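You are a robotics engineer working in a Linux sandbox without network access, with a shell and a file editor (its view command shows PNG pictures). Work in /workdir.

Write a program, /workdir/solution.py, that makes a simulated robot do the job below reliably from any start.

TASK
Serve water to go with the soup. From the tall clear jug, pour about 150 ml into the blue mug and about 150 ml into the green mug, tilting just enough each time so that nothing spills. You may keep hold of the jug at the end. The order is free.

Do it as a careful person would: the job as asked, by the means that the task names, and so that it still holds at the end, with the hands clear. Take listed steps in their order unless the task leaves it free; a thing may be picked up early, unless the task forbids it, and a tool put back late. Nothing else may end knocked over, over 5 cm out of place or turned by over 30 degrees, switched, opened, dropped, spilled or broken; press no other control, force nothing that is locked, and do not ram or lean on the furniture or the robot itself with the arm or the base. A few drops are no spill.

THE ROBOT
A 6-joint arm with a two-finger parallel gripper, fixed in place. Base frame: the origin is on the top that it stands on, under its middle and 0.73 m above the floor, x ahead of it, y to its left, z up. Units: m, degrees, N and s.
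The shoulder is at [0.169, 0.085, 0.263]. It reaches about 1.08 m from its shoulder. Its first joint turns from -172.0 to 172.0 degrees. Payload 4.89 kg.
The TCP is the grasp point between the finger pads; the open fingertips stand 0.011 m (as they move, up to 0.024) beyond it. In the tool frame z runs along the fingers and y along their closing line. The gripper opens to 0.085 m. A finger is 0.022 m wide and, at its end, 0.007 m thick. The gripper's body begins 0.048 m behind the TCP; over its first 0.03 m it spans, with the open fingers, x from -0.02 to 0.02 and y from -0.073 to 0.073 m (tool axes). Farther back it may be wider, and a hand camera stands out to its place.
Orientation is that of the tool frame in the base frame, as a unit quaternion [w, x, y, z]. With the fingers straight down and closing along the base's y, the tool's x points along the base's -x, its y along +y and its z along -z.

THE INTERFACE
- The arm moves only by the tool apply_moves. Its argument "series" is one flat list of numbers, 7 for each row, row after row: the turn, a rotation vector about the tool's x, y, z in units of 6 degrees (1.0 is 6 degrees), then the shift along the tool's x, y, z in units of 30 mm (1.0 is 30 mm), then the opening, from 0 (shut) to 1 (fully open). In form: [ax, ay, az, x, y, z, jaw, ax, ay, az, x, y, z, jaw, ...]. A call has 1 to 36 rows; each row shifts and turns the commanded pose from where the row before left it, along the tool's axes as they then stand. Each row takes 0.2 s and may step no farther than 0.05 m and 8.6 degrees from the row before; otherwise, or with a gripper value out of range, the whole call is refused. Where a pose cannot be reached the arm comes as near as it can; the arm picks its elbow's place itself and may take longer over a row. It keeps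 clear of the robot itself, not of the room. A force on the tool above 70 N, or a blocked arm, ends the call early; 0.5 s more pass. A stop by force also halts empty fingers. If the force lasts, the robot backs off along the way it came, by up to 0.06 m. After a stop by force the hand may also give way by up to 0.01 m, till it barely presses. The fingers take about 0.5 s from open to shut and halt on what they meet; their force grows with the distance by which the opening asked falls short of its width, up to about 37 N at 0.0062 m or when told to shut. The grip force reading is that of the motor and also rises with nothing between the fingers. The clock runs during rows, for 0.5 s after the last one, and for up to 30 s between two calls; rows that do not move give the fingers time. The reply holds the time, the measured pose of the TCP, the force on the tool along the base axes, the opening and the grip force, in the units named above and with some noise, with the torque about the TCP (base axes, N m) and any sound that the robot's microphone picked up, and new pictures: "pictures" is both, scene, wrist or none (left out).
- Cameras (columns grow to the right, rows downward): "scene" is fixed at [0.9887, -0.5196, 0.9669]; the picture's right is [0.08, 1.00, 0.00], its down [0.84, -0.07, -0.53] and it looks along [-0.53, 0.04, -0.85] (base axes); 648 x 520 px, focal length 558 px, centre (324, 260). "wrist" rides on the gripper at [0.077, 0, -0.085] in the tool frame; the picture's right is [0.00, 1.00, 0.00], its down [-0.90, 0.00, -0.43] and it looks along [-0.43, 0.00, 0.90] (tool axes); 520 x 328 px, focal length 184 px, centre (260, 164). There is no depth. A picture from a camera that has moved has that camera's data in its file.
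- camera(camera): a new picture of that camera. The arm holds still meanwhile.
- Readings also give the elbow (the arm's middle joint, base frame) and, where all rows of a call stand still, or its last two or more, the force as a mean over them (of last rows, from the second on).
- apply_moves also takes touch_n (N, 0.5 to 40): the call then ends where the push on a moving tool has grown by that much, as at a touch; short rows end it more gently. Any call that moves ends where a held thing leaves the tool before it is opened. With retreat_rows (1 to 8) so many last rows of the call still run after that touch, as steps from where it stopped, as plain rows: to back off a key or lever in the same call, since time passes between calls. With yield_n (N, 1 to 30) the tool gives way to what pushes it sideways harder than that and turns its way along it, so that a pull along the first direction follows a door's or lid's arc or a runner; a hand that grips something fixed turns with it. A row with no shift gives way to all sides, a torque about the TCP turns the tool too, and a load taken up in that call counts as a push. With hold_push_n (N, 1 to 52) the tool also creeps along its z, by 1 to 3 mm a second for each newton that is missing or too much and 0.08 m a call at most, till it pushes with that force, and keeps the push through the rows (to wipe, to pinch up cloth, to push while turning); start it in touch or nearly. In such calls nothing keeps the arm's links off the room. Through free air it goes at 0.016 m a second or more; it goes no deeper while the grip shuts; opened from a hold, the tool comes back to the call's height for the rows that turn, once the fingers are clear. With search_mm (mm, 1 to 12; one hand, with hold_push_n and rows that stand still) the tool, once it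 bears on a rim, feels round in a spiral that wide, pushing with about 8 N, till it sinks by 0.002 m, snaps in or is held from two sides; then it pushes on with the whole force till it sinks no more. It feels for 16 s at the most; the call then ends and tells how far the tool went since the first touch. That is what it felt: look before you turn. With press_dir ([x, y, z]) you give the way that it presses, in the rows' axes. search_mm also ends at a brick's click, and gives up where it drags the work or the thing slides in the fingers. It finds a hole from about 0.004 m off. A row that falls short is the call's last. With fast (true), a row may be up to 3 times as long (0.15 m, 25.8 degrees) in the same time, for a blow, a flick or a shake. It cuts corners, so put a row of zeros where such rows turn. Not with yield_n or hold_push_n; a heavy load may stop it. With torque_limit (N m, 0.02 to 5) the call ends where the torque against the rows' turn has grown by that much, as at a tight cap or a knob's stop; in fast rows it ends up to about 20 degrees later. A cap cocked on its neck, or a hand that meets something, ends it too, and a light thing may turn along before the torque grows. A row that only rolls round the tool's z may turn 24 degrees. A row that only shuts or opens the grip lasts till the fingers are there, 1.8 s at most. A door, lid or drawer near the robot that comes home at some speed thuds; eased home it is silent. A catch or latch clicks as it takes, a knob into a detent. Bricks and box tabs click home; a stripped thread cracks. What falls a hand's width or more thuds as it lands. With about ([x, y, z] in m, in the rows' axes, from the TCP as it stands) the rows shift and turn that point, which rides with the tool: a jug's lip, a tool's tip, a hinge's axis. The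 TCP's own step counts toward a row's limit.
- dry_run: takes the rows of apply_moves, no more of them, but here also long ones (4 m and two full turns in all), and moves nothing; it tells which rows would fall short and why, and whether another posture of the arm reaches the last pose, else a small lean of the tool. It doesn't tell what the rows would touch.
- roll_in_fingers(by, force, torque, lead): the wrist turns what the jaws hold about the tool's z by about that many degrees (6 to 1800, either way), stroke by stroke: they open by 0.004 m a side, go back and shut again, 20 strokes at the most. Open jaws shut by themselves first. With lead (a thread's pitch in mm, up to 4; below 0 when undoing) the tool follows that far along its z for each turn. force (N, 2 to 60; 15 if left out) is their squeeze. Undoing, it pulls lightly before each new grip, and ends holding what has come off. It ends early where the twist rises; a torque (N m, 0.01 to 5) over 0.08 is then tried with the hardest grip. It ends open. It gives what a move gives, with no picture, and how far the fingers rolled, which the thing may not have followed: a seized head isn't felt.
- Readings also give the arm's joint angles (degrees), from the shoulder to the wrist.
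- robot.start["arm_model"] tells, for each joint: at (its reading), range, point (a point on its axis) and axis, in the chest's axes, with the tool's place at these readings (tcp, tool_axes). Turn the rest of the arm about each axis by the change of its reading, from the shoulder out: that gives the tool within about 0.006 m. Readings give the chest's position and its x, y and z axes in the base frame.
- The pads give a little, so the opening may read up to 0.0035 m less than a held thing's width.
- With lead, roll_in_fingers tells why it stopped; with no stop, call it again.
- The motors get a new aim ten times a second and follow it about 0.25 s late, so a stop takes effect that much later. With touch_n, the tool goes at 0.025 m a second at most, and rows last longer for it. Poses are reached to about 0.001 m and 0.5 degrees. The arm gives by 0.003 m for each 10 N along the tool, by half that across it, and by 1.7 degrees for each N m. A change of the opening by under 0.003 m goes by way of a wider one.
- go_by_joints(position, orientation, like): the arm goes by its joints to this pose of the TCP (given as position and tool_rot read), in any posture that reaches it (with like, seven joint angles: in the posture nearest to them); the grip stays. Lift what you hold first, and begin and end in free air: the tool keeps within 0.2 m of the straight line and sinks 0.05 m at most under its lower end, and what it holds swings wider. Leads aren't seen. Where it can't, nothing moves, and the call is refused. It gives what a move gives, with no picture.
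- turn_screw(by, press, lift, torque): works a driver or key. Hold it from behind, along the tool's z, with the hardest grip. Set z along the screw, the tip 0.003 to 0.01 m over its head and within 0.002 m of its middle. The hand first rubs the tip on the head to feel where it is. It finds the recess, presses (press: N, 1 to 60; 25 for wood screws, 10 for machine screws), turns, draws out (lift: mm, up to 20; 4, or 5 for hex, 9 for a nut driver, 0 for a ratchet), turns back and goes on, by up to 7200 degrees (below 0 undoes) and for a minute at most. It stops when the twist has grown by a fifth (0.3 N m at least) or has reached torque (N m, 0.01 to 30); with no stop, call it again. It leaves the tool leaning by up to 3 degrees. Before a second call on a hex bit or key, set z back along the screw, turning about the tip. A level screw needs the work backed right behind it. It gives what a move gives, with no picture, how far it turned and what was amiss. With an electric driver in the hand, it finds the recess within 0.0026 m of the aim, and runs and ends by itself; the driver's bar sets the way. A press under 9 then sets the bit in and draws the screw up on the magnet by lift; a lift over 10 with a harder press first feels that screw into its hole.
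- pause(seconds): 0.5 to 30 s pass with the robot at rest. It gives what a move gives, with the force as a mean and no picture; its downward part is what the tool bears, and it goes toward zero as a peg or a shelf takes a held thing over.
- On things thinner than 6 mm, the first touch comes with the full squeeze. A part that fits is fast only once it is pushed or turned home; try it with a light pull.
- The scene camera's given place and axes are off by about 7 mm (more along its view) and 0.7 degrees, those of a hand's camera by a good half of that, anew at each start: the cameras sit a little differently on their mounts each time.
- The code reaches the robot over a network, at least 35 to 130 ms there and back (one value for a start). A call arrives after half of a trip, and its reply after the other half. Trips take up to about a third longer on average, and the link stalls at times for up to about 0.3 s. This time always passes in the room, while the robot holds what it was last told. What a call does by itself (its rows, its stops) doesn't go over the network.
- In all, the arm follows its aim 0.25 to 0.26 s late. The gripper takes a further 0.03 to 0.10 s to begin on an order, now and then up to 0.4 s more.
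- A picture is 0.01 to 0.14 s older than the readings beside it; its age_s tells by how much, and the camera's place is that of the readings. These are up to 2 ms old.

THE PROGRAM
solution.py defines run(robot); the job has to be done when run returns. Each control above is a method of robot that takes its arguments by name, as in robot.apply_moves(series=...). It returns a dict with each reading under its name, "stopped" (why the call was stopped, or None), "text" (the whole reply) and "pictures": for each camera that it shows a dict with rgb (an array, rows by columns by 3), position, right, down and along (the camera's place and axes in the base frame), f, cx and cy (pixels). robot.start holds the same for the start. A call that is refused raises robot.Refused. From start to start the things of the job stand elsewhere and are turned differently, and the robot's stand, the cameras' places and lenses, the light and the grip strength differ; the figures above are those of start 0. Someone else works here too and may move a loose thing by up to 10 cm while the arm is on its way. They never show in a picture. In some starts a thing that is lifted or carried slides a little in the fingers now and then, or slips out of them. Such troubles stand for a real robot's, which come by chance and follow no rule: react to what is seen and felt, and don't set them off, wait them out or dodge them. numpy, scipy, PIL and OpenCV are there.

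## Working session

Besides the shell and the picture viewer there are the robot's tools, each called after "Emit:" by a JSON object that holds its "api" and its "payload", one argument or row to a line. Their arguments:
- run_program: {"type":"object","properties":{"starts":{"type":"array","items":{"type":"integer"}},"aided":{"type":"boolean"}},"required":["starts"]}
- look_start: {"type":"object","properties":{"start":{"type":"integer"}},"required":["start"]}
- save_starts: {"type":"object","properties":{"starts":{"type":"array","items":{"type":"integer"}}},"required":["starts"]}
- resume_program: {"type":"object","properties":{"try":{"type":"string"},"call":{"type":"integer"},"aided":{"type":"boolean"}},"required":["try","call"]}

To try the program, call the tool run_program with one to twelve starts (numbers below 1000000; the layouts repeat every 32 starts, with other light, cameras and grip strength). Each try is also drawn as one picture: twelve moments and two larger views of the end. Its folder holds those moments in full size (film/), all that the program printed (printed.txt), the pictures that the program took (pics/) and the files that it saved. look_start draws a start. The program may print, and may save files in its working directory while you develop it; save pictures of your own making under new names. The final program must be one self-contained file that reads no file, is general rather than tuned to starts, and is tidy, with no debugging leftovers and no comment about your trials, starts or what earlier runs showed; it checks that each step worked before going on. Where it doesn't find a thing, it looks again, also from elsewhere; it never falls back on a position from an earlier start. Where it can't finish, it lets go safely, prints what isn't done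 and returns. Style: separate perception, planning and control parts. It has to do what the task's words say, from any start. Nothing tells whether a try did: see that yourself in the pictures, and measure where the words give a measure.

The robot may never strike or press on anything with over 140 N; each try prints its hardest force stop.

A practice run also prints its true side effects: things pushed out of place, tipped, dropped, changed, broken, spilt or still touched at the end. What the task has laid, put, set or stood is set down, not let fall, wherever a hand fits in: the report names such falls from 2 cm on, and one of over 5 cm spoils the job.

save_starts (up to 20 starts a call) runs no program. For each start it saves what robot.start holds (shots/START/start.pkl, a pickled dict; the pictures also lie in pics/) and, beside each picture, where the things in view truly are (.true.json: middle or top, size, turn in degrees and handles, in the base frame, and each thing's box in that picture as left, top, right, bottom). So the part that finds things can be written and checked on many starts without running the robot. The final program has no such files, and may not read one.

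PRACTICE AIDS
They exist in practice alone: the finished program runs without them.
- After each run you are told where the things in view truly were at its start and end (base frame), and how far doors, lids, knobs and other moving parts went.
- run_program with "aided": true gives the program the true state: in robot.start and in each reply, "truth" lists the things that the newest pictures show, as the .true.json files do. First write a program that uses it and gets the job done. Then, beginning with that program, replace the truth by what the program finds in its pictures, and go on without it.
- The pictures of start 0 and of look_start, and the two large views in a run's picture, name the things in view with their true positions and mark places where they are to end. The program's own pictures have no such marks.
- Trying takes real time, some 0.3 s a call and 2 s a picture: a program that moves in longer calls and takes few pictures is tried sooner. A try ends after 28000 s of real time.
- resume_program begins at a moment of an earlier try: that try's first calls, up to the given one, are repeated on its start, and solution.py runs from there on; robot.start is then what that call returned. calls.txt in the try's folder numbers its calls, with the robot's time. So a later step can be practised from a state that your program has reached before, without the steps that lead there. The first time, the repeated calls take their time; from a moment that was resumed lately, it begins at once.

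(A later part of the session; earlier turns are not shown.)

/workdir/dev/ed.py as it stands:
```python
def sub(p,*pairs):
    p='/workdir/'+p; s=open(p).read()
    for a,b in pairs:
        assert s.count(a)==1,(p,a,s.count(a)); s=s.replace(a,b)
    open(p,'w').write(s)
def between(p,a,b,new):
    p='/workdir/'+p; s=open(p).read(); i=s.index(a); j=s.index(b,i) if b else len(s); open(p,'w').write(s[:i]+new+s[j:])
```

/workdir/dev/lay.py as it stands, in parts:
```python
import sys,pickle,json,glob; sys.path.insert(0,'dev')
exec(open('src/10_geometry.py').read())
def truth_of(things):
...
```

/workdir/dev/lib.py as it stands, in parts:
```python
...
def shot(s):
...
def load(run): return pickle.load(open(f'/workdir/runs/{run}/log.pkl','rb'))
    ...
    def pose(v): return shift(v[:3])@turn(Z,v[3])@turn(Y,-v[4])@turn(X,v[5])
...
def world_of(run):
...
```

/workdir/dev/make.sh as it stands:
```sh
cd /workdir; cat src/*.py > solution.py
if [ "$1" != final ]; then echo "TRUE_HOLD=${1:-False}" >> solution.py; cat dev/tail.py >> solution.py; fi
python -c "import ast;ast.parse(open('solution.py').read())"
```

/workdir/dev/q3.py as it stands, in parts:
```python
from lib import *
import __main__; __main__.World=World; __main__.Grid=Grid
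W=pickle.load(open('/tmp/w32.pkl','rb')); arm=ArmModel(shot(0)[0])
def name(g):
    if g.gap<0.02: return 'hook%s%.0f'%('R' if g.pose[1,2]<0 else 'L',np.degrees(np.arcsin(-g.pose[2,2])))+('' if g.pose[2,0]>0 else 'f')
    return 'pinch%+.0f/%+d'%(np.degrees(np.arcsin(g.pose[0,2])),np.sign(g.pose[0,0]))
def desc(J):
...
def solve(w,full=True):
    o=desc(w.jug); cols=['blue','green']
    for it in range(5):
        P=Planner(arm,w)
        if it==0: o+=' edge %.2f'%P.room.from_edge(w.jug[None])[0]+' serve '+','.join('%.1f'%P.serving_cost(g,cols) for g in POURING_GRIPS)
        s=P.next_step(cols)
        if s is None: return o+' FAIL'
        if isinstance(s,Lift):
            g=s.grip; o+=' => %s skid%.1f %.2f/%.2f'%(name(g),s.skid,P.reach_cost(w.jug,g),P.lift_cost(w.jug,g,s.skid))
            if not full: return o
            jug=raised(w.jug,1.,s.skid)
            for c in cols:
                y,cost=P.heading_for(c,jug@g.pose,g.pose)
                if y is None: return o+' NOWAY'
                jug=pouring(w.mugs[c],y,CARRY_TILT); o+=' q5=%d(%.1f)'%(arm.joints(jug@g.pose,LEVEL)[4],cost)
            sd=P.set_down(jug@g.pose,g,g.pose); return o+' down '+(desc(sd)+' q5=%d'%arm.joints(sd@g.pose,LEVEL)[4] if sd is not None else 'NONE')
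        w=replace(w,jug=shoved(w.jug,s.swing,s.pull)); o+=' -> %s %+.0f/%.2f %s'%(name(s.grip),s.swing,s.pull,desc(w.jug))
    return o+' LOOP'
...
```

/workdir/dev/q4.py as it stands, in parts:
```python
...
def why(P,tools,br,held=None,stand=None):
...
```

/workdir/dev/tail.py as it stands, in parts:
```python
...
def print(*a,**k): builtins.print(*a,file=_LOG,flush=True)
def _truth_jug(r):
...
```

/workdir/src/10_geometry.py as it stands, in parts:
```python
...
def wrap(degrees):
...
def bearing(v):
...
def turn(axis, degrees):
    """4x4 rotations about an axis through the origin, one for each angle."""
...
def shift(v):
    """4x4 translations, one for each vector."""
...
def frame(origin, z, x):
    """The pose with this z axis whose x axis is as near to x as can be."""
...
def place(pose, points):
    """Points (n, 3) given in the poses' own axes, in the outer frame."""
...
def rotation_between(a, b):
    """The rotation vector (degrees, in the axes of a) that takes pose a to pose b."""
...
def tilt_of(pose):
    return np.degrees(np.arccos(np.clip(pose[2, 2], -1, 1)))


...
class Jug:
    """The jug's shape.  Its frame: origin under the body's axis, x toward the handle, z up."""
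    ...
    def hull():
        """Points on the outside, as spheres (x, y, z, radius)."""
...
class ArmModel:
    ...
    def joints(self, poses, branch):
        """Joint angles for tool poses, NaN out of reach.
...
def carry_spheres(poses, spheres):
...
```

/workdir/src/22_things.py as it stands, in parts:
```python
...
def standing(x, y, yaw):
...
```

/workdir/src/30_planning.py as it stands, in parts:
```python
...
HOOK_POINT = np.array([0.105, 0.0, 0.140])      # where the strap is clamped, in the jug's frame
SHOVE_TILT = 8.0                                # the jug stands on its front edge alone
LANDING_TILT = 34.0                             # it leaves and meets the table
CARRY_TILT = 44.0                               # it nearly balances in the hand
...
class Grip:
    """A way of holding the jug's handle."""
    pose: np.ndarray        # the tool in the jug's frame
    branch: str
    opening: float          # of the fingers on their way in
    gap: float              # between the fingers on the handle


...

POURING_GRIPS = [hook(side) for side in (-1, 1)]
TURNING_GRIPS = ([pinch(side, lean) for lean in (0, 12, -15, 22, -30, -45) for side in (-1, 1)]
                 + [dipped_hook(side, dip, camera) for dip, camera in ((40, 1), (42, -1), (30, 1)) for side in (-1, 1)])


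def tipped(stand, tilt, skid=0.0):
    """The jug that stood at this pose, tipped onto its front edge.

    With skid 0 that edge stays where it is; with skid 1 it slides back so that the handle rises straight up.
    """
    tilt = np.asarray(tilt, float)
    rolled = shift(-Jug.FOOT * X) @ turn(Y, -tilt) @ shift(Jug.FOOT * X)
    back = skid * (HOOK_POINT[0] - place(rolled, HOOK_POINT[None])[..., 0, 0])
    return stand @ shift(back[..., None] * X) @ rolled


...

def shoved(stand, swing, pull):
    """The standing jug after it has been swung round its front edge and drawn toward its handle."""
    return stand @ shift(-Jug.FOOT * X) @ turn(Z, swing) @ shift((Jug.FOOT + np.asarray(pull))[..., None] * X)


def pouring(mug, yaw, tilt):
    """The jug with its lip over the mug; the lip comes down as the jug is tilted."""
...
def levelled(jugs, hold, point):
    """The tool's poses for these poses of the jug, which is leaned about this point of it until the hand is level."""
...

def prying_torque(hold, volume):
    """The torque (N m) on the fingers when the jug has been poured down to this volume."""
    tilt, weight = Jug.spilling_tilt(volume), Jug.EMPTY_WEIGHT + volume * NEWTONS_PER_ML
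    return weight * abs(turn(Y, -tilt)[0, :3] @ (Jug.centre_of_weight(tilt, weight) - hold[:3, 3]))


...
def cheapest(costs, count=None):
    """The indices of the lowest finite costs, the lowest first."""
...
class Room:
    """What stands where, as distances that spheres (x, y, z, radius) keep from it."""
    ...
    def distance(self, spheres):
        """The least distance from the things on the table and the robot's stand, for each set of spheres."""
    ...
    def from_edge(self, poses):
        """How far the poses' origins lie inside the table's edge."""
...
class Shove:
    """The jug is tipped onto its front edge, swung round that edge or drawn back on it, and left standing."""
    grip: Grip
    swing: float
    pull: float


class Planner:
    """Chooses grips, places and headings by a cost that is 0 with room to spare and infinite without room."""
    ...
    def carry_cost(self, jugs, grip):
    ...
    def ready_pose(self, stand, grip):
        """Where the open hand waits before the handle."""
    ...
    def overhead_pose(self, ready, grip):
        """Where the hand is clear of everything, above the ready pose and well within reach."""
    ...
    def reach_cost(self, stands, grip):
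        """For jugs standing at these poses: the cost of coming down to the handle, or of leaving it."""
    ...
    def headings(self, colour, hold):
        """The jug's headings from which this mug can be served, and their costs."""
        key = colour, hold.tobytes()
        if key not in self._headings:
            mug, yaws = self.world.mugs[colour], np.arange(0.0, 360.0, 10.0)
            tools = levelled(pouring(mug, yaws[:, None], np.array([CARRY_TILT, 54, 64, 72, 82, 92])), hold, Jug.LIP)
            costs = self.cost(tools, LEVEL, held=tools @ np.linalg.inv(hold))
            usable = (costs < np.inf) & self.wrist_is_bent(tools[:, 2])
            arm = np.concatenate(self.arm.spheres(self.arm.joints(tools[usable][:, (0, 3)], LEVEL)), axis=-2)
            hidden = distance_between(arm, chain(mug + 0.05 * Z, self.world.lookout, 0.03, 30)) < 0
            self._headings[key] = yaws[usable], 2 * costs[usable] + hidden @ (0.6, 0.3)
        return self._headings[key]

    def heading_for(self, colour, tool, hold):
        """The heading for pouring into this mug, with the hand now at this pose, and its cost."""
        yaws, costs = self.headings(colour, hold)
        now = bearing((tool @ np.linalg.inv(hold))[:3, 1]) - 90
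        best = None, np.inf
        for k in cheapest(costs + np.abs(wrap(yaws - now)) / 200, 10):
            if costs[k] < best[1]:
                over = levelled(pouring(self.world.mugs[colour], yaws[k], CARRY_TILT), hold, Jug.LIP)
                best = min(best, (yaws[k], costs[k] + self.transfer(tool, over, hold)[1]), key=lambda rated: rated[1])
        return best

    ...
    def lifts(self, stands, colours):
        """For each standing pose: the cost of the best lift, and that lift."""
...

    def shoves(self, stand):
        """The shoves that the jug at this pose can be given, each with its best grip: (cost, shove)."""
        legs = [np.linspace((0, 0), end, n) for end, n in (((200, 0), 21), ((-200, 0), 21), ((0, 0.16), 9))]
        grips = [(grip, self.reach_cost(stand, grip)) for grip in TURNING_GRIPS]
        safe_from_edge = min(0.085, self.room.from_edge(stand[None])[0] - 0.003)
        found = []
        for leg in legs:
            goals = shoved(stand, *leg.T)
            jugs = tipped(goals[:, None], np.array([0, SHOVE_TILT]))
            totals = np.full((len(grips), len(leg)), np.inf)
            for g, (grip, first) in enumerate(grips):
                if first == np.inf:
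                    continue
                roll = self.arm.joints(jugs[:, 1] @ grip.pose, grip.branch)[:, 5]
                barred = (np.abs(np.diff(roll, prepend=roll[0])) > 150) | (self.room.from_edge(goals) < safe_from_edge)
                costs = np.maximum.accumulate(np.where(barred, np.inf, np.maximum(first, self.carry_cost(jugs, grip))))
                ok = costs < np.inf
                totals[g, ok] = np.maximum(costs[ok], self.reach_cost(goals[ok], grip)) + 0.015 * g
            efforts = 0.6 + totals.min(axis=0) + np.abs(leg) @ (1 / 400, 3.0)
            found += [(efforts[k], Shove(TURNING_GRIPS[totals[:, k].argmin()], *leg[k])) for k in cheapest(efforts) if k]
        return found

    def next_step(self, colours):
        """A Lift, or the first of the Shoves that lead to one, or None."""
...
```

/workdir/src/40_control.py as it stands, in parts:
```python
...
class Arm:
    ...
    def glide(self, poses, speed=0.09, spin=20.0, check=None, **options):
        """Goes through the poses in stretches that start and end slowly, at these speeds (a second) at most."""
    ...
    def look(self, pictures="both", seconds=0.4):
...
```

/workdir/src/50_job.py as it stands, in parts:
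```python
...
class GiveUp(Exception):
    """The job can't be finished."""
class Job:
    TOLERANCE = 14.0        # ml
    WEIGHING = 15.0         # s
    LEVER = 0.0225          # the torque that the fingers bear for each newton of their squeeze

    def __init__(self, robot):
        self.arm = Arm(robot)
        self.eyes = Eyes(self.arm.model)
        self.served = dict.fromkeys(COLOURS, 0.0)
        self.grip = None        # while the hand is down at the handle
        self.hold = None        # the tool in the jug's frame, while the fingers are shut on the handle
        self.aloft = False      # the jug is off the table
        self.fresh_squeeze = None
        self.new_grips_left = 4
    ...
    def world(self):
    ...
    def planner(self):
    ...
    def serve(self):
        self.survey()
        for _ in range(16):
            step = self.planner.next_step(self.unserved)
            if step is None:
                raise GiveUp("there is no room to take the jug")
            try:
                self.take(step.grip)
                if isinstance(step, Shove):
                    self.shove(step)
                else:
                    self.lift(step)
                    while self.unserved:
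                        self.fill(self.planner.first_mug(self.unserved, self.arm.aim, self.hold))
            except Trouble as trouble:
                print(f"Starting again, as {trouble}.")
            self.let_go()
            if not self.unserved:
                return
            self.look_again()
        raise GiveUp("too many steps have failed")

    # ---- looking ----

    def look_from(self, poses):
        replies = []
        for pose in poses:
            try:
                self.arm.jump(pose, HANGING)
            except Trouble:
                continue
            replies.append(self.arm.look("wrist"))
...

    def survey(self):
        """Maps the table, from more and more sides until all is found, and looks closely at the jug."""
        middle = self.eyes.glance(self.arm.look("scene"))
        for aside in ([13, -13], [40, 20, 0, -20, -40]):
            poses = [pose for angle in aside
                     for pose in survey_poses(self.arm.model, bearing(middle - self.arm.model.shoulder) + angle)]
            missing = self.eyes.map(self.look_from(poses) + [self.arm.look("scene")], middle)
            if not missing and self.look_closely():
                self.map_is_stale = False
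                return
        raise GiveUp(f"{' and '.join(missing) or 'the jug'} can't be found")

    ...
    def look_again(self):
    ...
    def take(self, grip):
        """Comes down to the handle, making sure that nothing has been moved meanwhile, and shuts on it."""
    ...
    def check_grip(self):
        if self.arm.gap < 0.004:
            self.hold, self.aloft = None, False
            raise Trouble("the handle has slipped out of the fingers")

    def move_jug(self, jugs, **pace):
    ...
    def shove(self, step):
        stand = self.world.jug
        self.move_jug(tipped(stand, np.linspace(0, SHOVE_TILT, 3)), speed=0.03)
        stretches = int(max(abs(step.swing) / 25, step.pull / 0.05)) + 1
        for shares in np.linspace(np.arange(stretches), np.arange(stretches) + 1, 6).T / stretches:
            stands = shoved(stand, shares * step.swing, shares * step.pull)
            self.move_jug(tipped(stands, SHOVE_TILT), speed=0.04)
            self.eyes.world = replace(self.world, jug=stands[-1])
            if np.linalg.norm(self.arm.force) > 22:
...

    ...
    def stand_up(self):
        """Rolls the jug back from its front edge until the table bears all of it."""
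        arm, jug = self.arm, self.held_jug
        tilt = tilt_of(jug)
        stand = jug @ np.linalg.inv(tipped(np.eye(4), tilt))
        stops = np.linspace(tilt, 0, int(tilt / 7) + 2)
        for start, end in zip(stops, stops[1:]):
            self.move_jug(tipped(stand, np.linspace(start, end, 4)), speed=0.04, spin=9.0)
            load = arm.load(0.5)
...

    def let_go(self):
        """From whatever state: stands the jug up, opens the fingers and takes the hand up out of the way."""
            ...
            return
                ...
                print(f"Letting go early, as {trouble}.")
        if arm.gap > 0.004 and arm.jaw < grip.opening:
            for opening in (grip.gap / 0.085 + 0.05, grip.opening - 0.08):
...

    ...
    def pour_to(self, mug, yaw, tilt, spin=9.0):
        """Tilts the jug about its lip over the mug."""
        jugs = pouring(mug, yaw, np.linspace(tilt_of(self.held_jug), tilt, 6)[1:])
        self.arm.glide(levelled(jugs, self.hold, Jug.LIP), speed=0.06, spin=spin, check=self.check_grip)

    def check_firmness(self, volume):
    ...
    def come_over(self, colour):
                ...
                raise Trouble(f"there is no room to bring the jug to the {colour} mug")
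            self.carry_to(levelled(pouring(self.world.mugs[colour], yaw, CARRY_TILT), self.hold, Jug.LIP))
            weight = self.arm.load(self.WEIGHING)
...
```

```bash
cd /workdir/dev && export OMP_NUM_THREADS=1 && python a1.py 017_start150 88 160 4 | cut -c1-120; python a1.py 017_start150 162 250 8 | cut -c1-120; python - <<'E'
from lib import *
L=load('017_start150'); last=None
for i,r in enumerate(L):
    h=r.get('hold')
    if h is not None and (last is None or not np.allclose(h,last)):
        print(i,np.round((h[:3,3]-r['grip'][:3,3])*1000),np.round(rotation_between(r['grip'],h),1)); last=h
E
```

```text
88 t321 apply tilt 69.8 H[104  -4 141][-7  6  0] bel 68.7 F [  0.5  -0.2 -12.9] T [ 0.07 -0.28 -0.02] gap 0.0146 42
92 t334 apply tilt 72.3 H[103  -4 141][-7  6  1] bel 71.5 F [  0.   -0.2 -13.3] T [ 0.14 -0.3  -0.01] gap 0.0146 42
96 t348 apply tilt 74.0 H[103  -4 142][-8  6  1] bel 73.3 F [  0.5   0.6 -13.3] T [ 0.12 -0.39 -0.02] gap 0.0146 42
100 t363 apply tilt 75.7 H[104  -4 141][-7  7  1] bel 75.1 F [ -0.1   0.5 -12.2] T [ 0.16 -0.42 -0.01] gap 0.0146 42
104 t378 apply tilt 76.8 H[104  -4 142][-8  6  1] bel 76.7 F [ -0.5  -0.4 -12.3] T [ 0.12 -0.39 -0.05] gap 0.0146 42
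108 t399 apply tilt 77.8 H[103  -5 141][-7  5  1] bel 77.2 F [ -0.4   0.2 -11.4] T [ 0.15 -0.4   0.01] gap 0.0146 42
112 t417 apply tilt 77.8 H[104  -5 141][-7  5  1] bel 77.2 F [  0.3   0.8 -11.5] T [ 0.14 -0.42  0.01] gap 0.0146 42
116 t435 apply tilt 77.4 H[104  -4 142][-7  7  1] bel 77.2 F [  0.9  -0.4 -11.8] T [ 0.19 -0.37 -0.01] gap 0.0146 42
120 t453 apply tilt 77.5 H[103  -4 142][-7  6  1] bel 77.3 F [ -0.8  -0.4 -11.8] T [ 0.15 -0.36 -0.01] gap 0.0146 42
124 t471 apply tilt 77.4 H[103  -4 142][-7  6  1] bel 77.1 F [ -0.4   0.4 -11.5] T [ 0.12 -0.4   0.01] gap 0.0146 43
128 t491 apply tilt 76.9 H[103  -4 142][-7  6  1] bel 77.1 F [  0.6   0.2 -10.7] T [ 0.16 -0.39 -0.02] gap 0.0146 42
132 t510 apply tilt 77.1 H[103  -3 141][-7  8  1] bel 77.0 F [  0.3  -1.3 -11.1] T [ 0.16 -0.36 -0.03] gap 0.0146 42
136 t528 apply tilt 77.0 H[104  -4 141][-7  6  1] bel 77.0 F [  0.2   0.5 -12.3] T [ 0.2  -0.39  0.01] gap 0.0146 42
140 t546 apply tilt 77.0 H[104  -4 142][-7  5  1] bel 77.0 F [  0.1  -0.1 -11.7] T [ 0.15 -0.38 -0.01] gap 0.0146 42
144 t567 apply tilt 76.6 H[103  -3 142][-7  6  1] bel 77.0 F [  0.2  -0.2 -11.3] T [ 0.16 -0.42  0.  ] gap 0.0146 42
148 t589 apply tilt 76.7 H[104  -4 141][-7  6  1] bel 76.9 F [  0.5   0.  -11.1] T [ 0.13 -0.35 -0.01] gap 0.0146 42
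152 t608 apply tilt 76.6 H[103  -4 142][-7  6  1] bel 77.0 F [  0.6  -0.5 -11.4] T [ 0.13 -0.37 -0.01] gap 0.0146 42
156 t635 apply tilt 44.7 H[103  -4 141][-7  4  1] bel 43.8 F [  0.7   0.3 -12. ] T [-0.13  0.25  0.02] gap 0.0145 43
162 t682 apply tilt 72.6 H[103  -3 142][-7  7  1] bel 72.3 F [  0.2   0.2 -12.1] T [ 0.08 -0.3  -0.01] gap 0.0146 43
170 t718 apply tilt 74.5 H[104  -4 142][-7  6  1] bel 74.4 F [ -0.3   0.9 -11.5] T [ 0.11 -0.35  0.02] gap 0.0148 42
178 t761 apply tilt 74.6 H[103  -3 141][-7  6  1] bel 74.6 F [  0.1  -0.2 -11.6] T [ 0.18 -0.33 -0.06] gap 0.0148 42
186 t803 apply tilt 74.1 H[103  -3 142][-7  7  2] bel 74.6 F [ -0.6   0.5 -11.9] T [ 0.13 -0.38 -0.03] gap 0.0148 43
194 t844 apply tilt 74.0 H[104  -4 142][-7  6  2] bel 74.4 F [  0.1  -0.1 -12.2] T [ 0.14 -0.34  0.03] gap 0.0148 43
202 t886 apply tilt 73.7 H[103  -3 143][-7  6  2] bel 74.5 F [ -0.4   0.6 -11.7] T [ 0.11 -0.35  0.  ] gap 0.0148 42
210 t925 apply tilt 74.0 H[103  -3 143][-7  6  2] bel 74.5 F [ -0.3  -0.2 -11.2] T [ 0.09 -0.35 -0.02] gap 0.0148 42
218 t967 apply tilt 74.0 H[104  -3 142][-7  6  2] bel 74.6 F [ -0.2  -0.8 -11.7] T [ 0.1  -0.37  0.  ] gap 0.0148 42
226 t1006 apply tilt 74.0 H[103  -4 142][-6  5  2] bel 74.6 F [ -0.4   0.3 -11.1] T [ 0.1  -0.37  0.01] gap 0.0148 42
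234 t1044 apply tilt 74.0 H[104  -3 143][-6  5  2] bel 74.7 F [  0.1  -0.8 -12.4] T [ 0.14 -0.34  0.05] gap 0.0148 42
242 t1086 apply tilt 75.8 H[103  -3 142][-6  5  2] bel 74.5 F [  0.1   0.7 -11.6] T [ 0.12 -0.38 -0.02] gap 0.0148 42
50 [0. 0. 0.] [0. 0. 0.]
64 [-1. -3.  0.] [-1.1  0.7  1.5]
85 [-2. -5.  3.] [-6.1  4.   1.5]
242 [-1. -3.  3.] [-5.8  5.1  3.4]
250 [ 0. -3.  2.] [-4.7  5.4  1.2]
```

```bash
cd /workdir/dev && export OMP_NUM_THREADS=1 && python - <<'E'
from ed import *
sub('src/10_geometry.py',('np.clip(pose[2, 2], -1, 1)','np.clip(pose[..., 2, 2], -1, 1)'))
sub('src/30_planning.py',
('''def prying_torque(''','''def pouring_tools(mug, yaw, tilt, hold):
    """The level hand's poses that give the jug these tilts over the mug, however it leans in the fingers."""
    def tools(aimed):
        return levelled(pouring(mug, yaw, aimed), hold, Jug.LIP)

    return tools(2 * tilt - tilt_of(tools(tilt) @ np.linalg.inv(hold)))


def prying_torque('''),
('''levelled(pouring(mug, yaws[:, None], np.array([CARRY_TILT, 54, 64, 72, 82, 92])), hold, Jug.LIP)''','''pouring_tools(mug, yaws[:, None], np.array([CARRY_TILT, 54, 64, 72, 82, 92]), hold)'''),
('''levelled(pouring(self.world.mugs[colour], yaws[k], CARRY_TILT), hold, Jug.LIP)''','''pouring_tools(self.world.mugs[colour], yaws[k], CARRY_TILT, hold)'''))
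sub('src/50_job.py',
('''        jugs = pouring(mug, yaw, np.linspace(tilt_of(self.held_jug), tilt, 6)[1:])
        self.arm.glide(levelled(jugs, self.hold, Jug.LIP), speed=0.06, spin=spin, check=self.check_grip)
''','''        tools = pouring_tools(mug, yaw, np.linspace(tilt_of(self.held_jug), tilt, 6)[1:], self.hold)
        self.arm.glide(tools, speed=0.06, spin=spin, check=self.check_grip)
'''),
('levelled(pouring(self.world.mugs[colour], yaw, CARRY_TILT), self.hold, Jug.LIP)','pouring_tools(self.world.mugs[colour], yaw, CARRY_TILT, self.hold)'),
('''            step = self.planner.next_step(self.unserved)
            if step is None:
                raise GiveUp("there is no room to take the jug")
''','''            step = self.choose_step()
'''),
('''    # ---- looking ----
''','''    def choose_step(self):
        step = self.planner.next_step(self.unserved)
        if step is None:
            self.survey(self.SURVEYS[1:])
            step = self.planner.next_step(self.unserved)
        if step is None:
            raise GiveUp("there is no room to take the jug")
        return step

    # ---- looking ----
'''),
('''    def survey(self):''','''    def survey(self, surveys=SURVEYS):'''),
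('for aside in ([13, -13], [40, 20, 0, -20, -40]):','for aside in surveys:'),
('''newton of their squeeze
''','''newton of their squeeze
    SURVEYS = ((13, -13), (30, 10, -10, -30))       # directions of the strips of table that are looked at
'''))
E
python - <<'E'
from lib import *
L=load('017_start150'); h=L[100]['hold']; t=np.array([44,60,70,77,77.25,85.])
print(tilt_of(levelled(pouring(np.zeros(3),210.,t),h,Jug.LIP)@np.linalg.inv(h)),tilt_of(pouring_tools(np.zeros(3),210.,t,h)@np.linalg.inv(h)))
E
cat > rl.py <<'E'
import q3
from q3 import *
runs=[r.split('/')[-1] for r in sorted(glob.glob('../runs/01[567]*'))]
T=[shot(s)[1] for s in range(32)]
def sample(seed):
    R=np.random.default_rng(seed); run=runs[R.integers(len(runs))]; w=world_of(run); room=Room(replace(w,mugs={}),arm)
    def pick(get,others,apart,r):
        for _ in range(500):
            t=T[R.integers(32)]
            try: p=get(t)+np.r_[R.normal(0,0.02,2),0]
            except IndexError: continue
            if all(np.linalg.norm(p-o)>apart for o in others) and room.from_edge(shift(p)[None])[0]>0.07 and room.distance(np.r_[p+0.03*Z,r][None])>0.0: return p
    j=pick(lambda t:t['jug'][0],[],0,0.07); b=pick(lambda t:t['mugs'][0][0],[j],0.18,0.06); g=pick(lambda t:t['mugs'][1][0],[j,b],0.17,0.06)
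    w=replace(w,mugs=dict(blue=b,green=g),handles=dict(blue=R.uniform(0,360),green=R.uniform(0,360)))
    for _ in range(50):
        w=replace(w,jug=standing(*j[:2],R.uniform(0,360)))
        if Room(w,arm).distance(carry_spheres(w.jug,Jug.hull()))>0.01: break
    return w
if __name__=='__main__':
    for s in range(int(sys.argv[1]),int(sys.argv[2])):
        t=time.time(); print('%3d'%s,solve(sample(s)),'%.0fs'%(time.time()-t),flush=True)
E
(timeout 560 python rl.py 0 100 > /tmp/r1.txt & timeout 560 python rl.py 100 200 > /tmp/r2.txt; wait); cat /tmp/r1.txt /tmp/r2.txt | wc -l; grep -h "FAIL\|NOWAY\|NONE\|LOOP" /tmp/r1.txt /tmp/r2.txt | cut -c1-200
```

```text
[43.8400013  59.67650965 69.61212376 76.58527982 76.83459978 84.57282572] [43.99800987 59.9974473  69.99811702 76.99888233 77.24891223 84.9998625 ]
200
  4 D0.96 rel -29 edge 0.11 serve 0.0,0.1 FAIL 0s
  9 D0.99 rel -14 edge 0.10 serve 0.0,0.0 FAIL 0s
 10 D0.99 rel -14 edge 0.11 serve 0.0,0.4 FAIL 0s
 17 D0.97 rel  50 edge 0.10 serve 0.2,0.9 FAIL 0s
 32 D0.95 rel  12 edge 0.11 serve 0.1,0.0 FAIL 0s
 40 D1.01 rel  66 edge 0.08 serve 0.2,0.1 FAIL 0s
 41 D0.99 rel -37 edge 0.10 serve 0.0,0.0 FAIL 0s
 43 D0.77 rel-128 edge 0.30 serve 1.5,1.0 FAIL 11s
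 49 D1.03 rel   6 edge 0.11 serve 0.0,0.0 FAIL 0s
 51 D0.97 rel  16 edge 0.12 serve 0.0,0.0 FAIL 1s
 65 D0.99 rel  26 edge 0.10 serve 0.1,0.6 FAIL 0s
 77 D0.97 rel   2 edge 0.14 serve 0.5,0.0 FAIL 0s
 90 D1.00 rel  15 edge 0.09 serve 0.1,0.0 FAIL 0s
104 D0.94 rel -19 edge 0.10 serve 0.1,0.0 FAIL 0s
109 D0.96 rel -20 edge 0.14 serve 0.0,0.0 FAIL 0s
125 D0.93 rel -28 edge 0.15 serve 0.3,0.1 FAIL 0s
183 D0.97 rel  22 edge 0.11 serve 0.6,0.0 FAIL 0s
186 D0.97 rel  -1 edge 0.11 serve 0.0,0.0 FAIL 0s
```

```bash
cd /workdir/dev && export OMP_NUM_THREADS=1 && python - <<'E'
from q3 import *
o=[]
for s in range(32):
    p,y=shot(s)[1]['jug']; J=standing(*p[:2],y); h=place(J,HOOK_POINT[None])[0]
    o.append((np.linalg.norm((p-arm.shoulder)[:2]),s,wrap(y-bearing(p-arm.shoulder)),np.linalg.norm((h-arm.shoulder)[:2])))
print(' | '.join('%d: D%.2f r%d H%.2f'%(s,d,r,h) for d,s,r,h in sorted(o)))
E
cat > rl2.py <<'E'
import q4
from q4 import *
from rl import sample
for s in map(int,sys.argv[1:]):
    w=sample(s); P=Planner(arm,w); J=w.jug; o=[]
    for k,g in enumerate(POURING_GRIPS+TURNING_GRIPS):
        if np.isnan(arm.joints(J@g.pose,g.branch)).any(): continue
        r=P.ready_pose(J,g); ov=P.overhead_pose(r,g); jugs=tipped(J,np.array([0,SHOVE_TILT]))
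        o.append('%s[%s/%s/%s]'%(name(g),why(P,np.array([ov+(r-ov)*t for t in(0,0.5,0.75)]),g.branch,stand=J),why(P,np.array([ov,r,J@g.pose]),g.branch),why(P,jugs@g.pose,g.branch,jugs)))
    print(s,desc(J),' '.join(o)[:330],sorted(int(p.swing) or float(p.pull) for c,p in P.shoves(J)))
E
python rl2.py 4 17 32 40 43 104 125 183
```

```text
24: D0.70 r159 H0.60 | 15: D0.73 r-66 H0.78 | 28: D0.74 r-19 H0.84 | 20: D0.75 r-159 H0.66 | 25: D0.77 r-92 H0.77 | 7: D0.77 r118 H0.73 | 8: D0.79 r103 H0.77 | 21: D0.79 r16 H0.89 | 18: D0.81 r15 H0.91 | 29: D0.82 r79 H0.84 | 23: D0.82 r-159 H0.72 | 10: D0.82 r-117 H0.78 | 16: D0.82 r-168 H0.72 | 19: D0.82 r47 H0.90 | 12: D0.84 r-36 H0.92 | 4: D0.84 r105 H0.82 | 13: D0.85 r93 H0.85 | 14: D0.87 r8 H0.98 | 9: D0.87 r31 H0.97 | 3: D0.89 r75 H0.92 | 0: D0.89 r16 H0.99 | 2: D0.89 r100 H0.88 | 31: D0.89 r137 H0.82 | 22: D0.91 r54 H0.98 | 26: D0.93 r116 H0.88 | 5: D0.94 r165 H0.84 | 6: D0.96 r64 H1.00 | 27: D0.96 r-107 H0.93 | 30: D0.98 r-81 H1.01 | 17: D1.00 r-65 H1.05 | 1: D1.01 r-71 H1.04 | 11: D1.01 r86 H1.02
4 D0.96 rel -29  []
17 D0.97 rel  50  []
32 D0.95 rel  12  []
40 D1.01 rel  66 hookR40[ok/q3=2 elbow 2/q3=2 elbow 2] hookR30[ok/elbow 9/elbow 9] []
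43 D0.77 rel-128 hookL-0[ok/hand[1] -31/hand[0] -23] pinch+0/-1[ok/ok/ok] pinch+0/+1[ok/ok/ok] pinch+12/-1[ok/ok/ok] pinch+12/+1[ok/ok/ok] pinch-15/-1[ok/ok/ok] pinch-15/+1[ok/ok/ok] pinch+22/-1[ok/ok/ok] pinch+22/+1[ok/ok/ok] pinch-30/-1[ok/ok/ok] pinch-30/+1[ok/ok/ok] pinch-45/-1[ok/ok/ok] pinch-45/+1[ok/ok/ok] hookR40[reach011/reach010/reach0 [-30, -20, -10, 0.02, 0.04, 0.06, 0.08, 10, 20, 30, 40, 50]
104 D0.94 rel -19  []
125 D0.93 rel -28  []
183 D0.97 rel  22  []
```

```bash
cd /workdir/dev && export OMP_NUM_THREADS=1 && cp -r ../src /tmp/src_before_rim && python - <<'E'
from ed import *
sub('src/30_planning.py',
('''    """A way of holding the jug's handle."""''','''    """A way of holding the jug."""'''),
('''    gap: float              # between the fingers on the handle
''','''    gap: float              # between the fingers once they are shut
    side: float = 0.0       # the direction from the jug's axis to the fingers, 0 at the handle
'''),
('''POURING_GRIPS = [''','''def rim_pinch(side, lean):
    """The wall between the pads on this side of the rim, with the hand leaning along it and its camera up."""
    pose = turn(Z, side) @ shift((0.0465, 0, 0.199)) @ turn(X, lean) @ frame(0 * Z, -Z, np.sign(lean) * Y)
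    return Grip(pose, HANGING, 0.42, 0.006, side)


POURING_GRIPS = ['''),
('''for side in (-1, 1)])


def tipped(stand, tilt, skid=0.0):
    """The jug that stood at this pose, tipped onto its front edge.
''','''for side in (-1, 1)])
RIM_GRIPS = [rim_pinch(side, lean) for side in (-125, -90, -55, 55, 90, 125) for lean in (-30, 30, -45, 45)]


def tipped(stand, tilt, skid=0.0, side=0.0):
    """The jug that stood at this pose, tipped onto its front edge, or the edge across from this side of it.
'''),
('''    return stand @ shift(back[..., None] * X) @ rolled
''','''    return stand @ turn(Z, side) @ shift(back[..., None] * X) @ rolled @ turn(Z, -side)
'''),
('''def shoved(stand, swing, pull):
    """The standing jug after it has been swung round its front edge and drawn toward its handle."""
    return stand @ shift(-Jug.FOOT * X) @ turn(Z, swing) @ shift((Jug.FOOT + np.asarray(pull))[..., None] * X)
''','''def shoved(stand, swing, pull, side):
    """The jug, held on this side, after it has been swung round the edge across from there and drawn to the hand."""
    motion = shift(-Jug.FOOT * X) @ turn(Z, swing) @ shift((Jug.FOOT + np.asarray(pull))[..., None] * X)
    return stand @ turn(Z, side) @ motion @ turn(Z, -side)
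'''),
('''The jug is tipped onto its front edge, swung round that edge or drawn back on it, and left standing.''','''The jug is tipped onto the edge of its foot, swung round that edge or drawn back on it, and left standing.'''),
('''# the jug stands on its front edge alone''','''# the jug stands on the edge of its foot alone'''))
between('src/30_planning.py','    def shoves(self, stand):',None,'''    def shoves(self, stand, grips):
        """The shoves that the jug at this pose can be given, each with the best of these grips: (cost, shove)."""
        legs = [np.linspace((0, 0), end, n) for end, n in (((200, 0), 21), ((-200, 0), 21), ((0, 0.16), 9))]
        safe_from_edge = min(0.085, self.room.from_edge(stand[None])[0] - 0.003)
        found = []
        for rank, grip in enumerate(grips):
            first = self.reach_cost(stand, grip)
            for leg in legs if first < np.inf else []:
                goals = shoved(stand, *leg.T, grip.side)
                jugs = tipped(goals[:, None], np.array([0, SHOVE_TILT]), side=grip.side)
                roll = self.arm.joints(jugs[:, 1] @ grip.pose, grip.branch)[:, 5]
                barred = (np.abs(np.diff(roll, prepend=roll[0])) > 150) | (self.room.from_edge(goals) < safe_from_edge)
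                costs = np.maximum.accumulate(np.where(barred, np.inf, np.maximum(first, self.carry_cost(jugs, grip))))
                ok = costs < np.inf
                costs[ok] = np.maximum(costs[ok], self.reach_cost(goals[ok], grip))
                costs += 0.6 + 0.015 * rank + np.abs(leg) @ (1 / 400, 3.0)
                found += [(costs[k], Shove(grip, *leg[k])) for k in cheapest(costs) if k]
        dearest_first = sorted(found, key=lambda rated: -rated[0])
        return list({(shove.grip.side, shove.swing, shove.pull): (cost, shove)
                     for cost, shove in dearest_first}.values())

    def search(self, colours, grips):
        """A Lift, or the first of the Shoves with these grips that lead to one, or None."""
        (least,), (step,) = self.lifts(self.world.jug[None], colours)
        fringe, tried = [(0.0, self.world.jug, None)], []
        while fringe and len(tried) < (6 if least < np.inf else 60):
            spent, stand, first = fringe.pop(int(np.argmin([node[0] for node in fringe])))
            outline = place(stand, np.array([-Jug.FOOT * X, 0.03 * X]))
            if spent + 0.6 >= least or any(np.abs(outline - other).max() < 0.03 for other in tried):
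                continue
            tried.append(outline)
            nodes = [(spent + cost, shoved(stand, shove.swing, shove.pull, shove.grip.side), first or shove)
                     for cost, shove in self.shoves(stand, grips)]
            rests = self.lifts(np.reshape([node[1] for node in nodes], (-1, 4, 4)), colours)[0]
            for (cost, _, shove), rest in zip(nodes, rests):
                if cost + rest < least:
                    least, step = cost + rest, shove
            fringe += nodes
        return step if least < np.inf else None

    def next_step(self, colours):
        """What to do next with the standing jug; its rim is touched only where the handle won't do."""
        return self.search(colours, TURNING_GRIPS) or self.search(colours, TURNING_GRIPS + RIM_GRIPS)
''')
sub('src/50_job.py',
('''        stand = self.world.jug
        self.move_jug(tipped(stand, np.linspace(0, SHOVE_TILT, 3)), speed=0.03)''','''        stand, side = self.world.jug, step.grip.side
        self.move_jug(tipped(stand, np.linspace(0, SHOVE_TILT, 3), side=side), speed=0.03)'''),
('shares * step.swing, shares * step.pull)','shares * step.swing, shares * step.pull, side)'),
('tipped(stands, SHOVE_TILT), speed','tipped(stands, SHOVE_TILT, side=side), speed'),
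('''        arm, jug = self.arm, self.held_jug
''','''        arm, jug, side = self.arm, self.held_jug, self.grip.side
'''),
('tipped(np.eye(4), tilt))','tipped(np.eye(4), tilt, side=side))'),
('tipped(stand, np.linspace(start, end, 4)), speed','tipped(stand, np.linspace(start, end, 4), side=side), speed'),
('Rolls the jug back from its front edge until','Rolls the jug back from the edge of its foot until'),
('if self.arm.gap < 0.004:','if self.arm.gap < self.grip.gap / 3:'),
('if arm.gap > 0.004 and arm.jaw','if arm.gap > grip.gap / 3 and arm.jaw'))
sub('dev/q3.py',("def name(g):\n","def name(g):\n    if g.side: return 'rim%+d/%.0f'%(g.side,np.degrees(np.arccos(-g.pose[2,2])))\n"),('shoved(w.jug,s.swing,s.pull)','shoved(w.jug,s.swing,s.pull,s.grip.side)'))
sub('dev/tail.py',('(POURING_GRIPS+TURNING_GRIPS)','(POURING_GRIPS+TURNING_GRIPS+RIM_GRIPS)'))
for f in ('q4','q5','rl2'): sub('dev/%s.py'%f,('P.shoves(J)','P.shoves(J,TURNING_GRIPS)'))
sub('dev/rl.py',('for s in range(int(sys.argv[1]),int(sys.argv[2])):','for s in map(int,sys.argv[1:]):'))
E
(timeout 560 python rl.py 4 9 10 17 32 40 41 49 51 > /tmp/r1.txt & timeout 560 python rl.py 65 77 90 104 109 125 183 186 43 > /tmp/r2.txt; wait); cat /tmp/r1.txt /tmp/r2.txt | sed 's/edge.*serve [^ ]*//; s/q5=.*down/../' | cut -c1-200
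```

```text
  4 D0.96 rel -29  -> rim-90/30 -30/0.00 D0.94 rel -60 => hookL-0 skid0.5 0.02/0.00 .. D0.83 rel -57 q5=-28 3s
  9 D0.99 rel -14  -> rim-125/45 +0/0.12 D0.90 rel  -9 -> pinch+22/-1 -80/0.00 D0.85 rel -86 => hookL-0 skid0.5 0.00/0.00 .. D0.38 rel  69 q5=80 3s
 10 D0.99 rel -14  -> rim+125/30 +20/0.00 D0.97 rel   7 -> rim+90/30 +50/0.00 D0.93 rel  58 => hookR-0 skid0.5 0.10/0.04 .. D0.87 rel  74 q5=-108 5s
 17 D0.97 rel  50  -> rim+55/30 +20/0.00 D0.96 rel  71 => hookR-0 skid0.5 0.00/0.00 .. D0.62 rel-147 q5=65 2s
 32 D0.95 rel  12  -> rim+90/30 +50/0.00 D0.92 rel  64 => hookR-0 skid0.5 0.00/0.00 .. D0.70 rel  75 q5=-108 2s
 40 D1.01 rel  66  -> rim+55/45 +10/0.00 D1.00 rel  77 => hookR-0 skid0.5 0.00/0.00 .. D0.77 rel  73 q5=-110 2s
 41 D0.99 rel -37  -> rim-90/45 +0/0.04 D0.96 rel -35 -> rim-90/45 -30/0.00 D0.95 rel -66 => hookL-0 skid0.5 0.29/0.00 .. D0.64 rel -16 q5=15 4s
 49 D1.03 rel   6  -> rim-125/45 +0/0.08 D0.99 rel  10 -> rim+90/45 +50/0.00 D0.95 rel  61 => hookR-0 skid0.5 0.29/0.07 .. D0.59 rel  59 q5=-131 6s
 51 D0.97 rel  16  -> rim+90/45 +50/0.00 D0.94 rel  67 => hookR-0 skid0.5 0.00/0.00 .. D0.78 rel  74 q5=-109 2s
 65 D0.99 rel  26  -> rim+90/30 +0/0.04 D0.97 rel  24 -> rim+90/45 +40/0.00 D0.95 rel  66 => hookR-0 skid0.5 0.00/0.00 .. D0.77 rel  74 q5=-109 3s
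 77 D0.97 rel   2  -> rim-125/45 -30/0.00 D0.95 rel -29 -> rim-90/30 -30/0.00 D0.94 rel -60 => hookL-0 skid0.5 0.00/0.00 .. D0.38 rel  88 q5=91 6s
 90 D1.00 rel  15  -> rim+90/45 +30/0.00 D0.98 rel  46 -> rim+55/30 +30/0.00 D0.96 rel  77 => hookR-0 skid0.5 0.00/0.00 .. D0.48 rel -97 q5=104 3s
104 D0.94 rel -19  -> rim-125/30 +0/0.04 D0.91 rel -17 -> pinch+22/-1 -60/0.00 D0.87 rel -75 => hookL-0 skid0.5 0.00/0.00 .. D0.29 rel 104 q5=101 3s
109 D0.96 rel -20  -> rim+90/30 +0/0.08 D0.99 rel -24 -> rim-90/45 -40/0.00 D0.96 rel -66 => hookL-0 skid0.5 0.16/0.00 .. D0.77 rel -47 q5=-15 4s
125 D0.93 rel -28  -> rim-90/30 -30/0.00 D0.91 rel -59 => hookL-0 skid0.5 0.00/0.00 .. D0.68 rel -13 q5=16 2s
183 D0.97 rel  22  -> rim+90/45 +40/0.00 D0.95 rel  64 => hookR-0 skid0.5 0.00/0.00 .. D0.52 rel-115 q5=91 2s
186 D0.97 rel  -1  -> rim-125/30 +0/0.12 D0.91 rel   5 -> pinch+22/-1 +60/0.00 D0.88 rel  62 => hookR-0 skid0.5 0.00/0.00 .. D0.85 rel  88 q5=-89 4s
 43 D0.77 rel-128  -> rim-125/30 +0/0.12 D0.74 rel-137 => hookL-0 skid0.5 0.23/0.04 .. D0.47 rel  43 q5=61 19s
```

```bash
cd /workdir/dev && cat > rimtest.py <<'E'

def _serve(self):
    self.survey(self.SURVEYS[int(_L[0]['position'][0]*1000)%2:]); R=np.random.default_rng(int(abs(_L[0]['position'][0])*1e4))
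    for want in ('swing','pull','swing','swing'):
        opts=[s for c,s in self.planner.shoves(self.world.jug,[RIM_GRIPS[k] for k in R.permutation(24)[:8]]) if (s.pull>0.07 if want=='pull' else 35<abs(s.swing)<65)]
        if not opts: print('none'); continue
        s=opts[R.integers(len(opts))]; goal=shoved(self.world.jug,s.swing,s.pull,s.grip.side)
        try:
            self.take(s.grip); print(' gap',self.arm.gap,'squeeze',self.arm.squeeze,'F',self.arm.force)
            self.shove(s); r=self.arm.look(); J=_truth_jug(r); print(' tipped: gap',self.arm.gap,'F',self.arm.force,'T',r['wrist_torque'],'true tilt',None if J is None else round(tilt_of(J),1))
        except Trouble as t: print('TROUBLE',t)
        self.let_go(); self.look_again(); J=self.world.jug
        print(' err mm',np.round((J-goal)[:2,3]*1000),'deg %.0f'%wrap(bearing(J[:3,0])-bearing(goal[:3,0])))
Job.serve=_serve
E
cd /workdir; bash dev/make.sh False; cat dev/rimtest.py >> solution.py
```

```text
(no output)
```

Emit:
{"api": "run_program", "payload": {
  "starts": [142,134,137,150],
  "aided": true
}}

```text
start 142: the simulator could not run this start; take another

start 134: the simulator could not run this start; take another

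start 137: the simulator could not run this start; take another

start 150: the simulator could not run this start; take another
```

```bash
cd /workdir/runs; for s in 142 134 137 150; do echo == $s; grep -v "let_go\|stand_up\|look_closely\|take\|has had" 018_start$s/out.txt | sed 's/^#.* shove //' | tr '\n' ';' | sed 's/  */ /g'; echo; done
```

```text
== 142

== 134

== 137

== 150
grep: 018_start142/out.txt: No such file or directory
grep: 018_start134/out.txt: No such file or directory
grep: 018_start137/out.txt: No such file or directory
grep: 018_start150/out.txt: No such file or directory
```

```bash
cd /workdir; ls -d runs/01[78]* ; ls -la runs/018* 2>/dev/null | head -20; df -h /workdir /tmp | cat; du -sh runs; free -m | head -2; ps aux --sort=-rss | head -4 | cut -c1-150; mkdir -p /tmp/imp && cp solution.py /tmp/imp && cd /tmp/imp && python -c "import solution; print('imports')"
```

```text
runs/017_start150
runs/017_start152
runs/017_start153
runs/017_start154
runs/017_start156
runs/017_start157
runs/017_start158
runs/017_start159
Filesystem      Size  Used Avail Use% Mounted on
/dev/vda        252G  5.3G   76G   7% /
/dev/vda        252G  5.3G   76G   7% /
3.8G	runs
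               total        used        free      shared  buff/cache   available
Mem:            3991         350        3488          13         377        3641
USER       PID %CPU %MEM    VSZ   RSS TTY      STAT START   TIME COMMAND
root         1  0.4  0.3  68432 13960 ?        S<Ll Dec21   1:48 /process_api --firecracker-init --addr 0.0.0.0:2024 --max-ws-buffer-size 32768 --bloc
agent      445  0.0  0.1   6020  5036 ?        Ss   Dec21   0:00 bash /dev/fd/3
imports
```

Emit:
{"api": "run_program", "payload": {
  "starts": [174,166,169,183],
  "aided": true
}}

```text
start 174: the program ran to its end; ended at 271 s after 137 calls; force stops 0; side effects: none; picture: runs/019_start174/film.png
truly, at the start (base frame, m): water jug middle [0.615, -0.704, 0.105], turned -43.0 degrees; mug middle [0.532, -0.449, 0.048], turned -150.0 degrees; mug middle [0.344, -0.454, 0.048], turned -164.0 degrees
truly, at the end (base frame, m): water jug middle [0.465, -0.619, 0.105], turned 9.0 degrees; mug middle [0.532, -0.449, 0.048], turned -150.0 degrees; mug middle [0.344, -0.454, 0.048], turned -164.0 degrees; soup bowl middle [0.23, -0.646, 0.028], turned 135.0 degrees; soup spoon middle [0.21, -0.627, 0.038], turned 132.0 degrees; tumbler middle [0.46, -0.884, 0.046], turned 135.0 degrees; marrow piece middle [0.09, -0.673, 0.093], turned 135.0 degrees; green pepper piece middle [0.069, -0.657, 0.094], turned 135.0 degrees; marrow piece middle [0.069, -0.612, 0.094], turned 135.0 degrees; marrow piece middle [0.068, -0.704, 0.092], turned 135.0 degrees; bread slice middle [0.126, -0.576, 0.03]; steel ladle middle [0.214, -0.915, 0.012], turned -81.0 degrees; side plate middle [0.212, -0.835, 0.011], turned 135.0 degrees; tomato piece middle [0.045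, -0.658, 0.095], turned 135.0 degrees; bread slice middle [0.103, -0.543, 0.039]; tomato piece middle [0.041, -0.627, 0.091], turned 135.0 degrees
0 0

start 166: the program ran to its end; ended at 266 s after 131 calls; force stops 0; side effects: none; picture: runs/019_start166/film.png
truly, at the start (base frame, m): water jug middle [0.649, -0.765, 0.105], turned 11.0 degrees; mug middle [0.377, -0.291, 0.048], turned -176.0 degrees; mug middle [0.219, -0.361, 0.048], turned -96.0 degrees; marrow piece middle [0.034, -0.577, 0.094], turned 135.0 degrees; marrow piece middle [-0.012, -0.564, 0.093], turned 135.0 degrees; tomato piece middle [0.006, -0.592, 0.091], turned 135.0 degrees; marrow piece middle [-0.022, -0.546, 0.094], turned 135.0 degrees; tomato piece middle [0.01, -0.622, 0.095], turned 135.0 degrees; green pepper piece middle [0.034, -0.622, 0.094], turned 135.0 degrees; tomato piece middle [-0.041, -0.593, 0.092], turned 135.0 degrees; marrow piece middle [-0.038, -0.618, 0.095], turned 135.0 degrees; marrow piece middle [0.054, -0.637, 0.093], turned 135.0 degrees; pumpkin piece middle [-0.058, -0.57, 0.092], turned 135.0 degrees; marrow piece middle [-0.071, -0.554, 0.095], turned 135.0 degrees; cabbage piece middle [-0.058, -0.624, 0.095], turned 135.0 degrees; onion piece middle [-0.065, -0.602, 0.093], turned 135.0 degrees
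truly, at the end (base frame, m): water jug middle [0.653, -0.737, 0.105], turned 99.0 degrees; mug middle [0.377, -0.291, 0.048], turned -176.0 degrees; mug middle [0.219, -0.361, 0.048], turned -96.0 degrees; tumbler middle [0.544, -0.898, 0.046], turned 135.0 degrees; tumbler middle [0.424, -0.849, 0.046], turned 135.0 degrees
0 0

start 169: the program ran to its end; ended at 275 s after 134 calls; force stops 0; side effects: none; picture: runs/019_start169/film.png
truly, at the start (base frame, m): water jug middle [0.69, -0.636, 0.105], turned -15.0 degrees; mug middle [0.411, -0.47, 0.048], turned -29.0 degrees; mug middle [0.31, -0.298, 0.048], turned -157.0 degrees
truly, at the end (base frame, m): water jug middle [0.517, -0.554, 0.105], turned 57.0 degrees; mug middle [0.411, -0.47, 0.048], turned -29.0 degrees; mug middle [0.31, -0.298, 0.048], turned -157.0 degrees; tumbler middle [0.46, -0.813, 0.046], turned 135.0 degrees; soup bowl middle [0.23, -0.575, 0.028], turned 135.0 degrees; soup spoon middle [0.21, -0.557, 0.038], turned 132.0 degrees; tumbler middle [0.58, -0.863, 0.046], turned 135.0 degrees; steel ladle middle [0.214, -0.844, 0.012], turned -81.0 degrees; side plate middle [0.212, -0.764, 0.011], turned 135.0 degrees
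0 0

start 183: the program ran to its end; ended at 259 s after 128 calls; force stops 0; side effects: none; picture: runs/019_start183/film.png
truly, at the start (base frame, m): water jug middle [0.432, -0.701, 0.105], turned 139.0 degrees; mug middle [0.542, -0.508, 0.048], turned -92.0 degrees; mug middle [0.423, -0.394, 0.048], turned -124.0 degrees
truly, at the end (base frame, m): water jug middle [0.476, -0.668, 0.105], turned -126.0 degrees; mug middle [0.542, -0.508, 0.048], turned -92.0 degrees; mug middle [0.423, -0.394, 0.048], turned -124.0 degrees; tumbler middle [0.46, -0.884, 0.046], turned 135.0 degrees; soup bowl middle [0.23, -0.646, 0.028], turned 135.0 degrees; soup spoon middle [0.21, -0.627, 0.038], turned 132.0 degrees; tumbler middle [0.58, -0.933, 0.046], turned 135.0 degrees; steel ladle middle [0.214, -0.915, 0.012], turned -81.0 degrees; side plate middle [0.212, -0.835, 0.011], turned 135.0 degrees; marrow piece middle [0.09, -0.673, 0.093], turned 135.0 degrees
0 0
```

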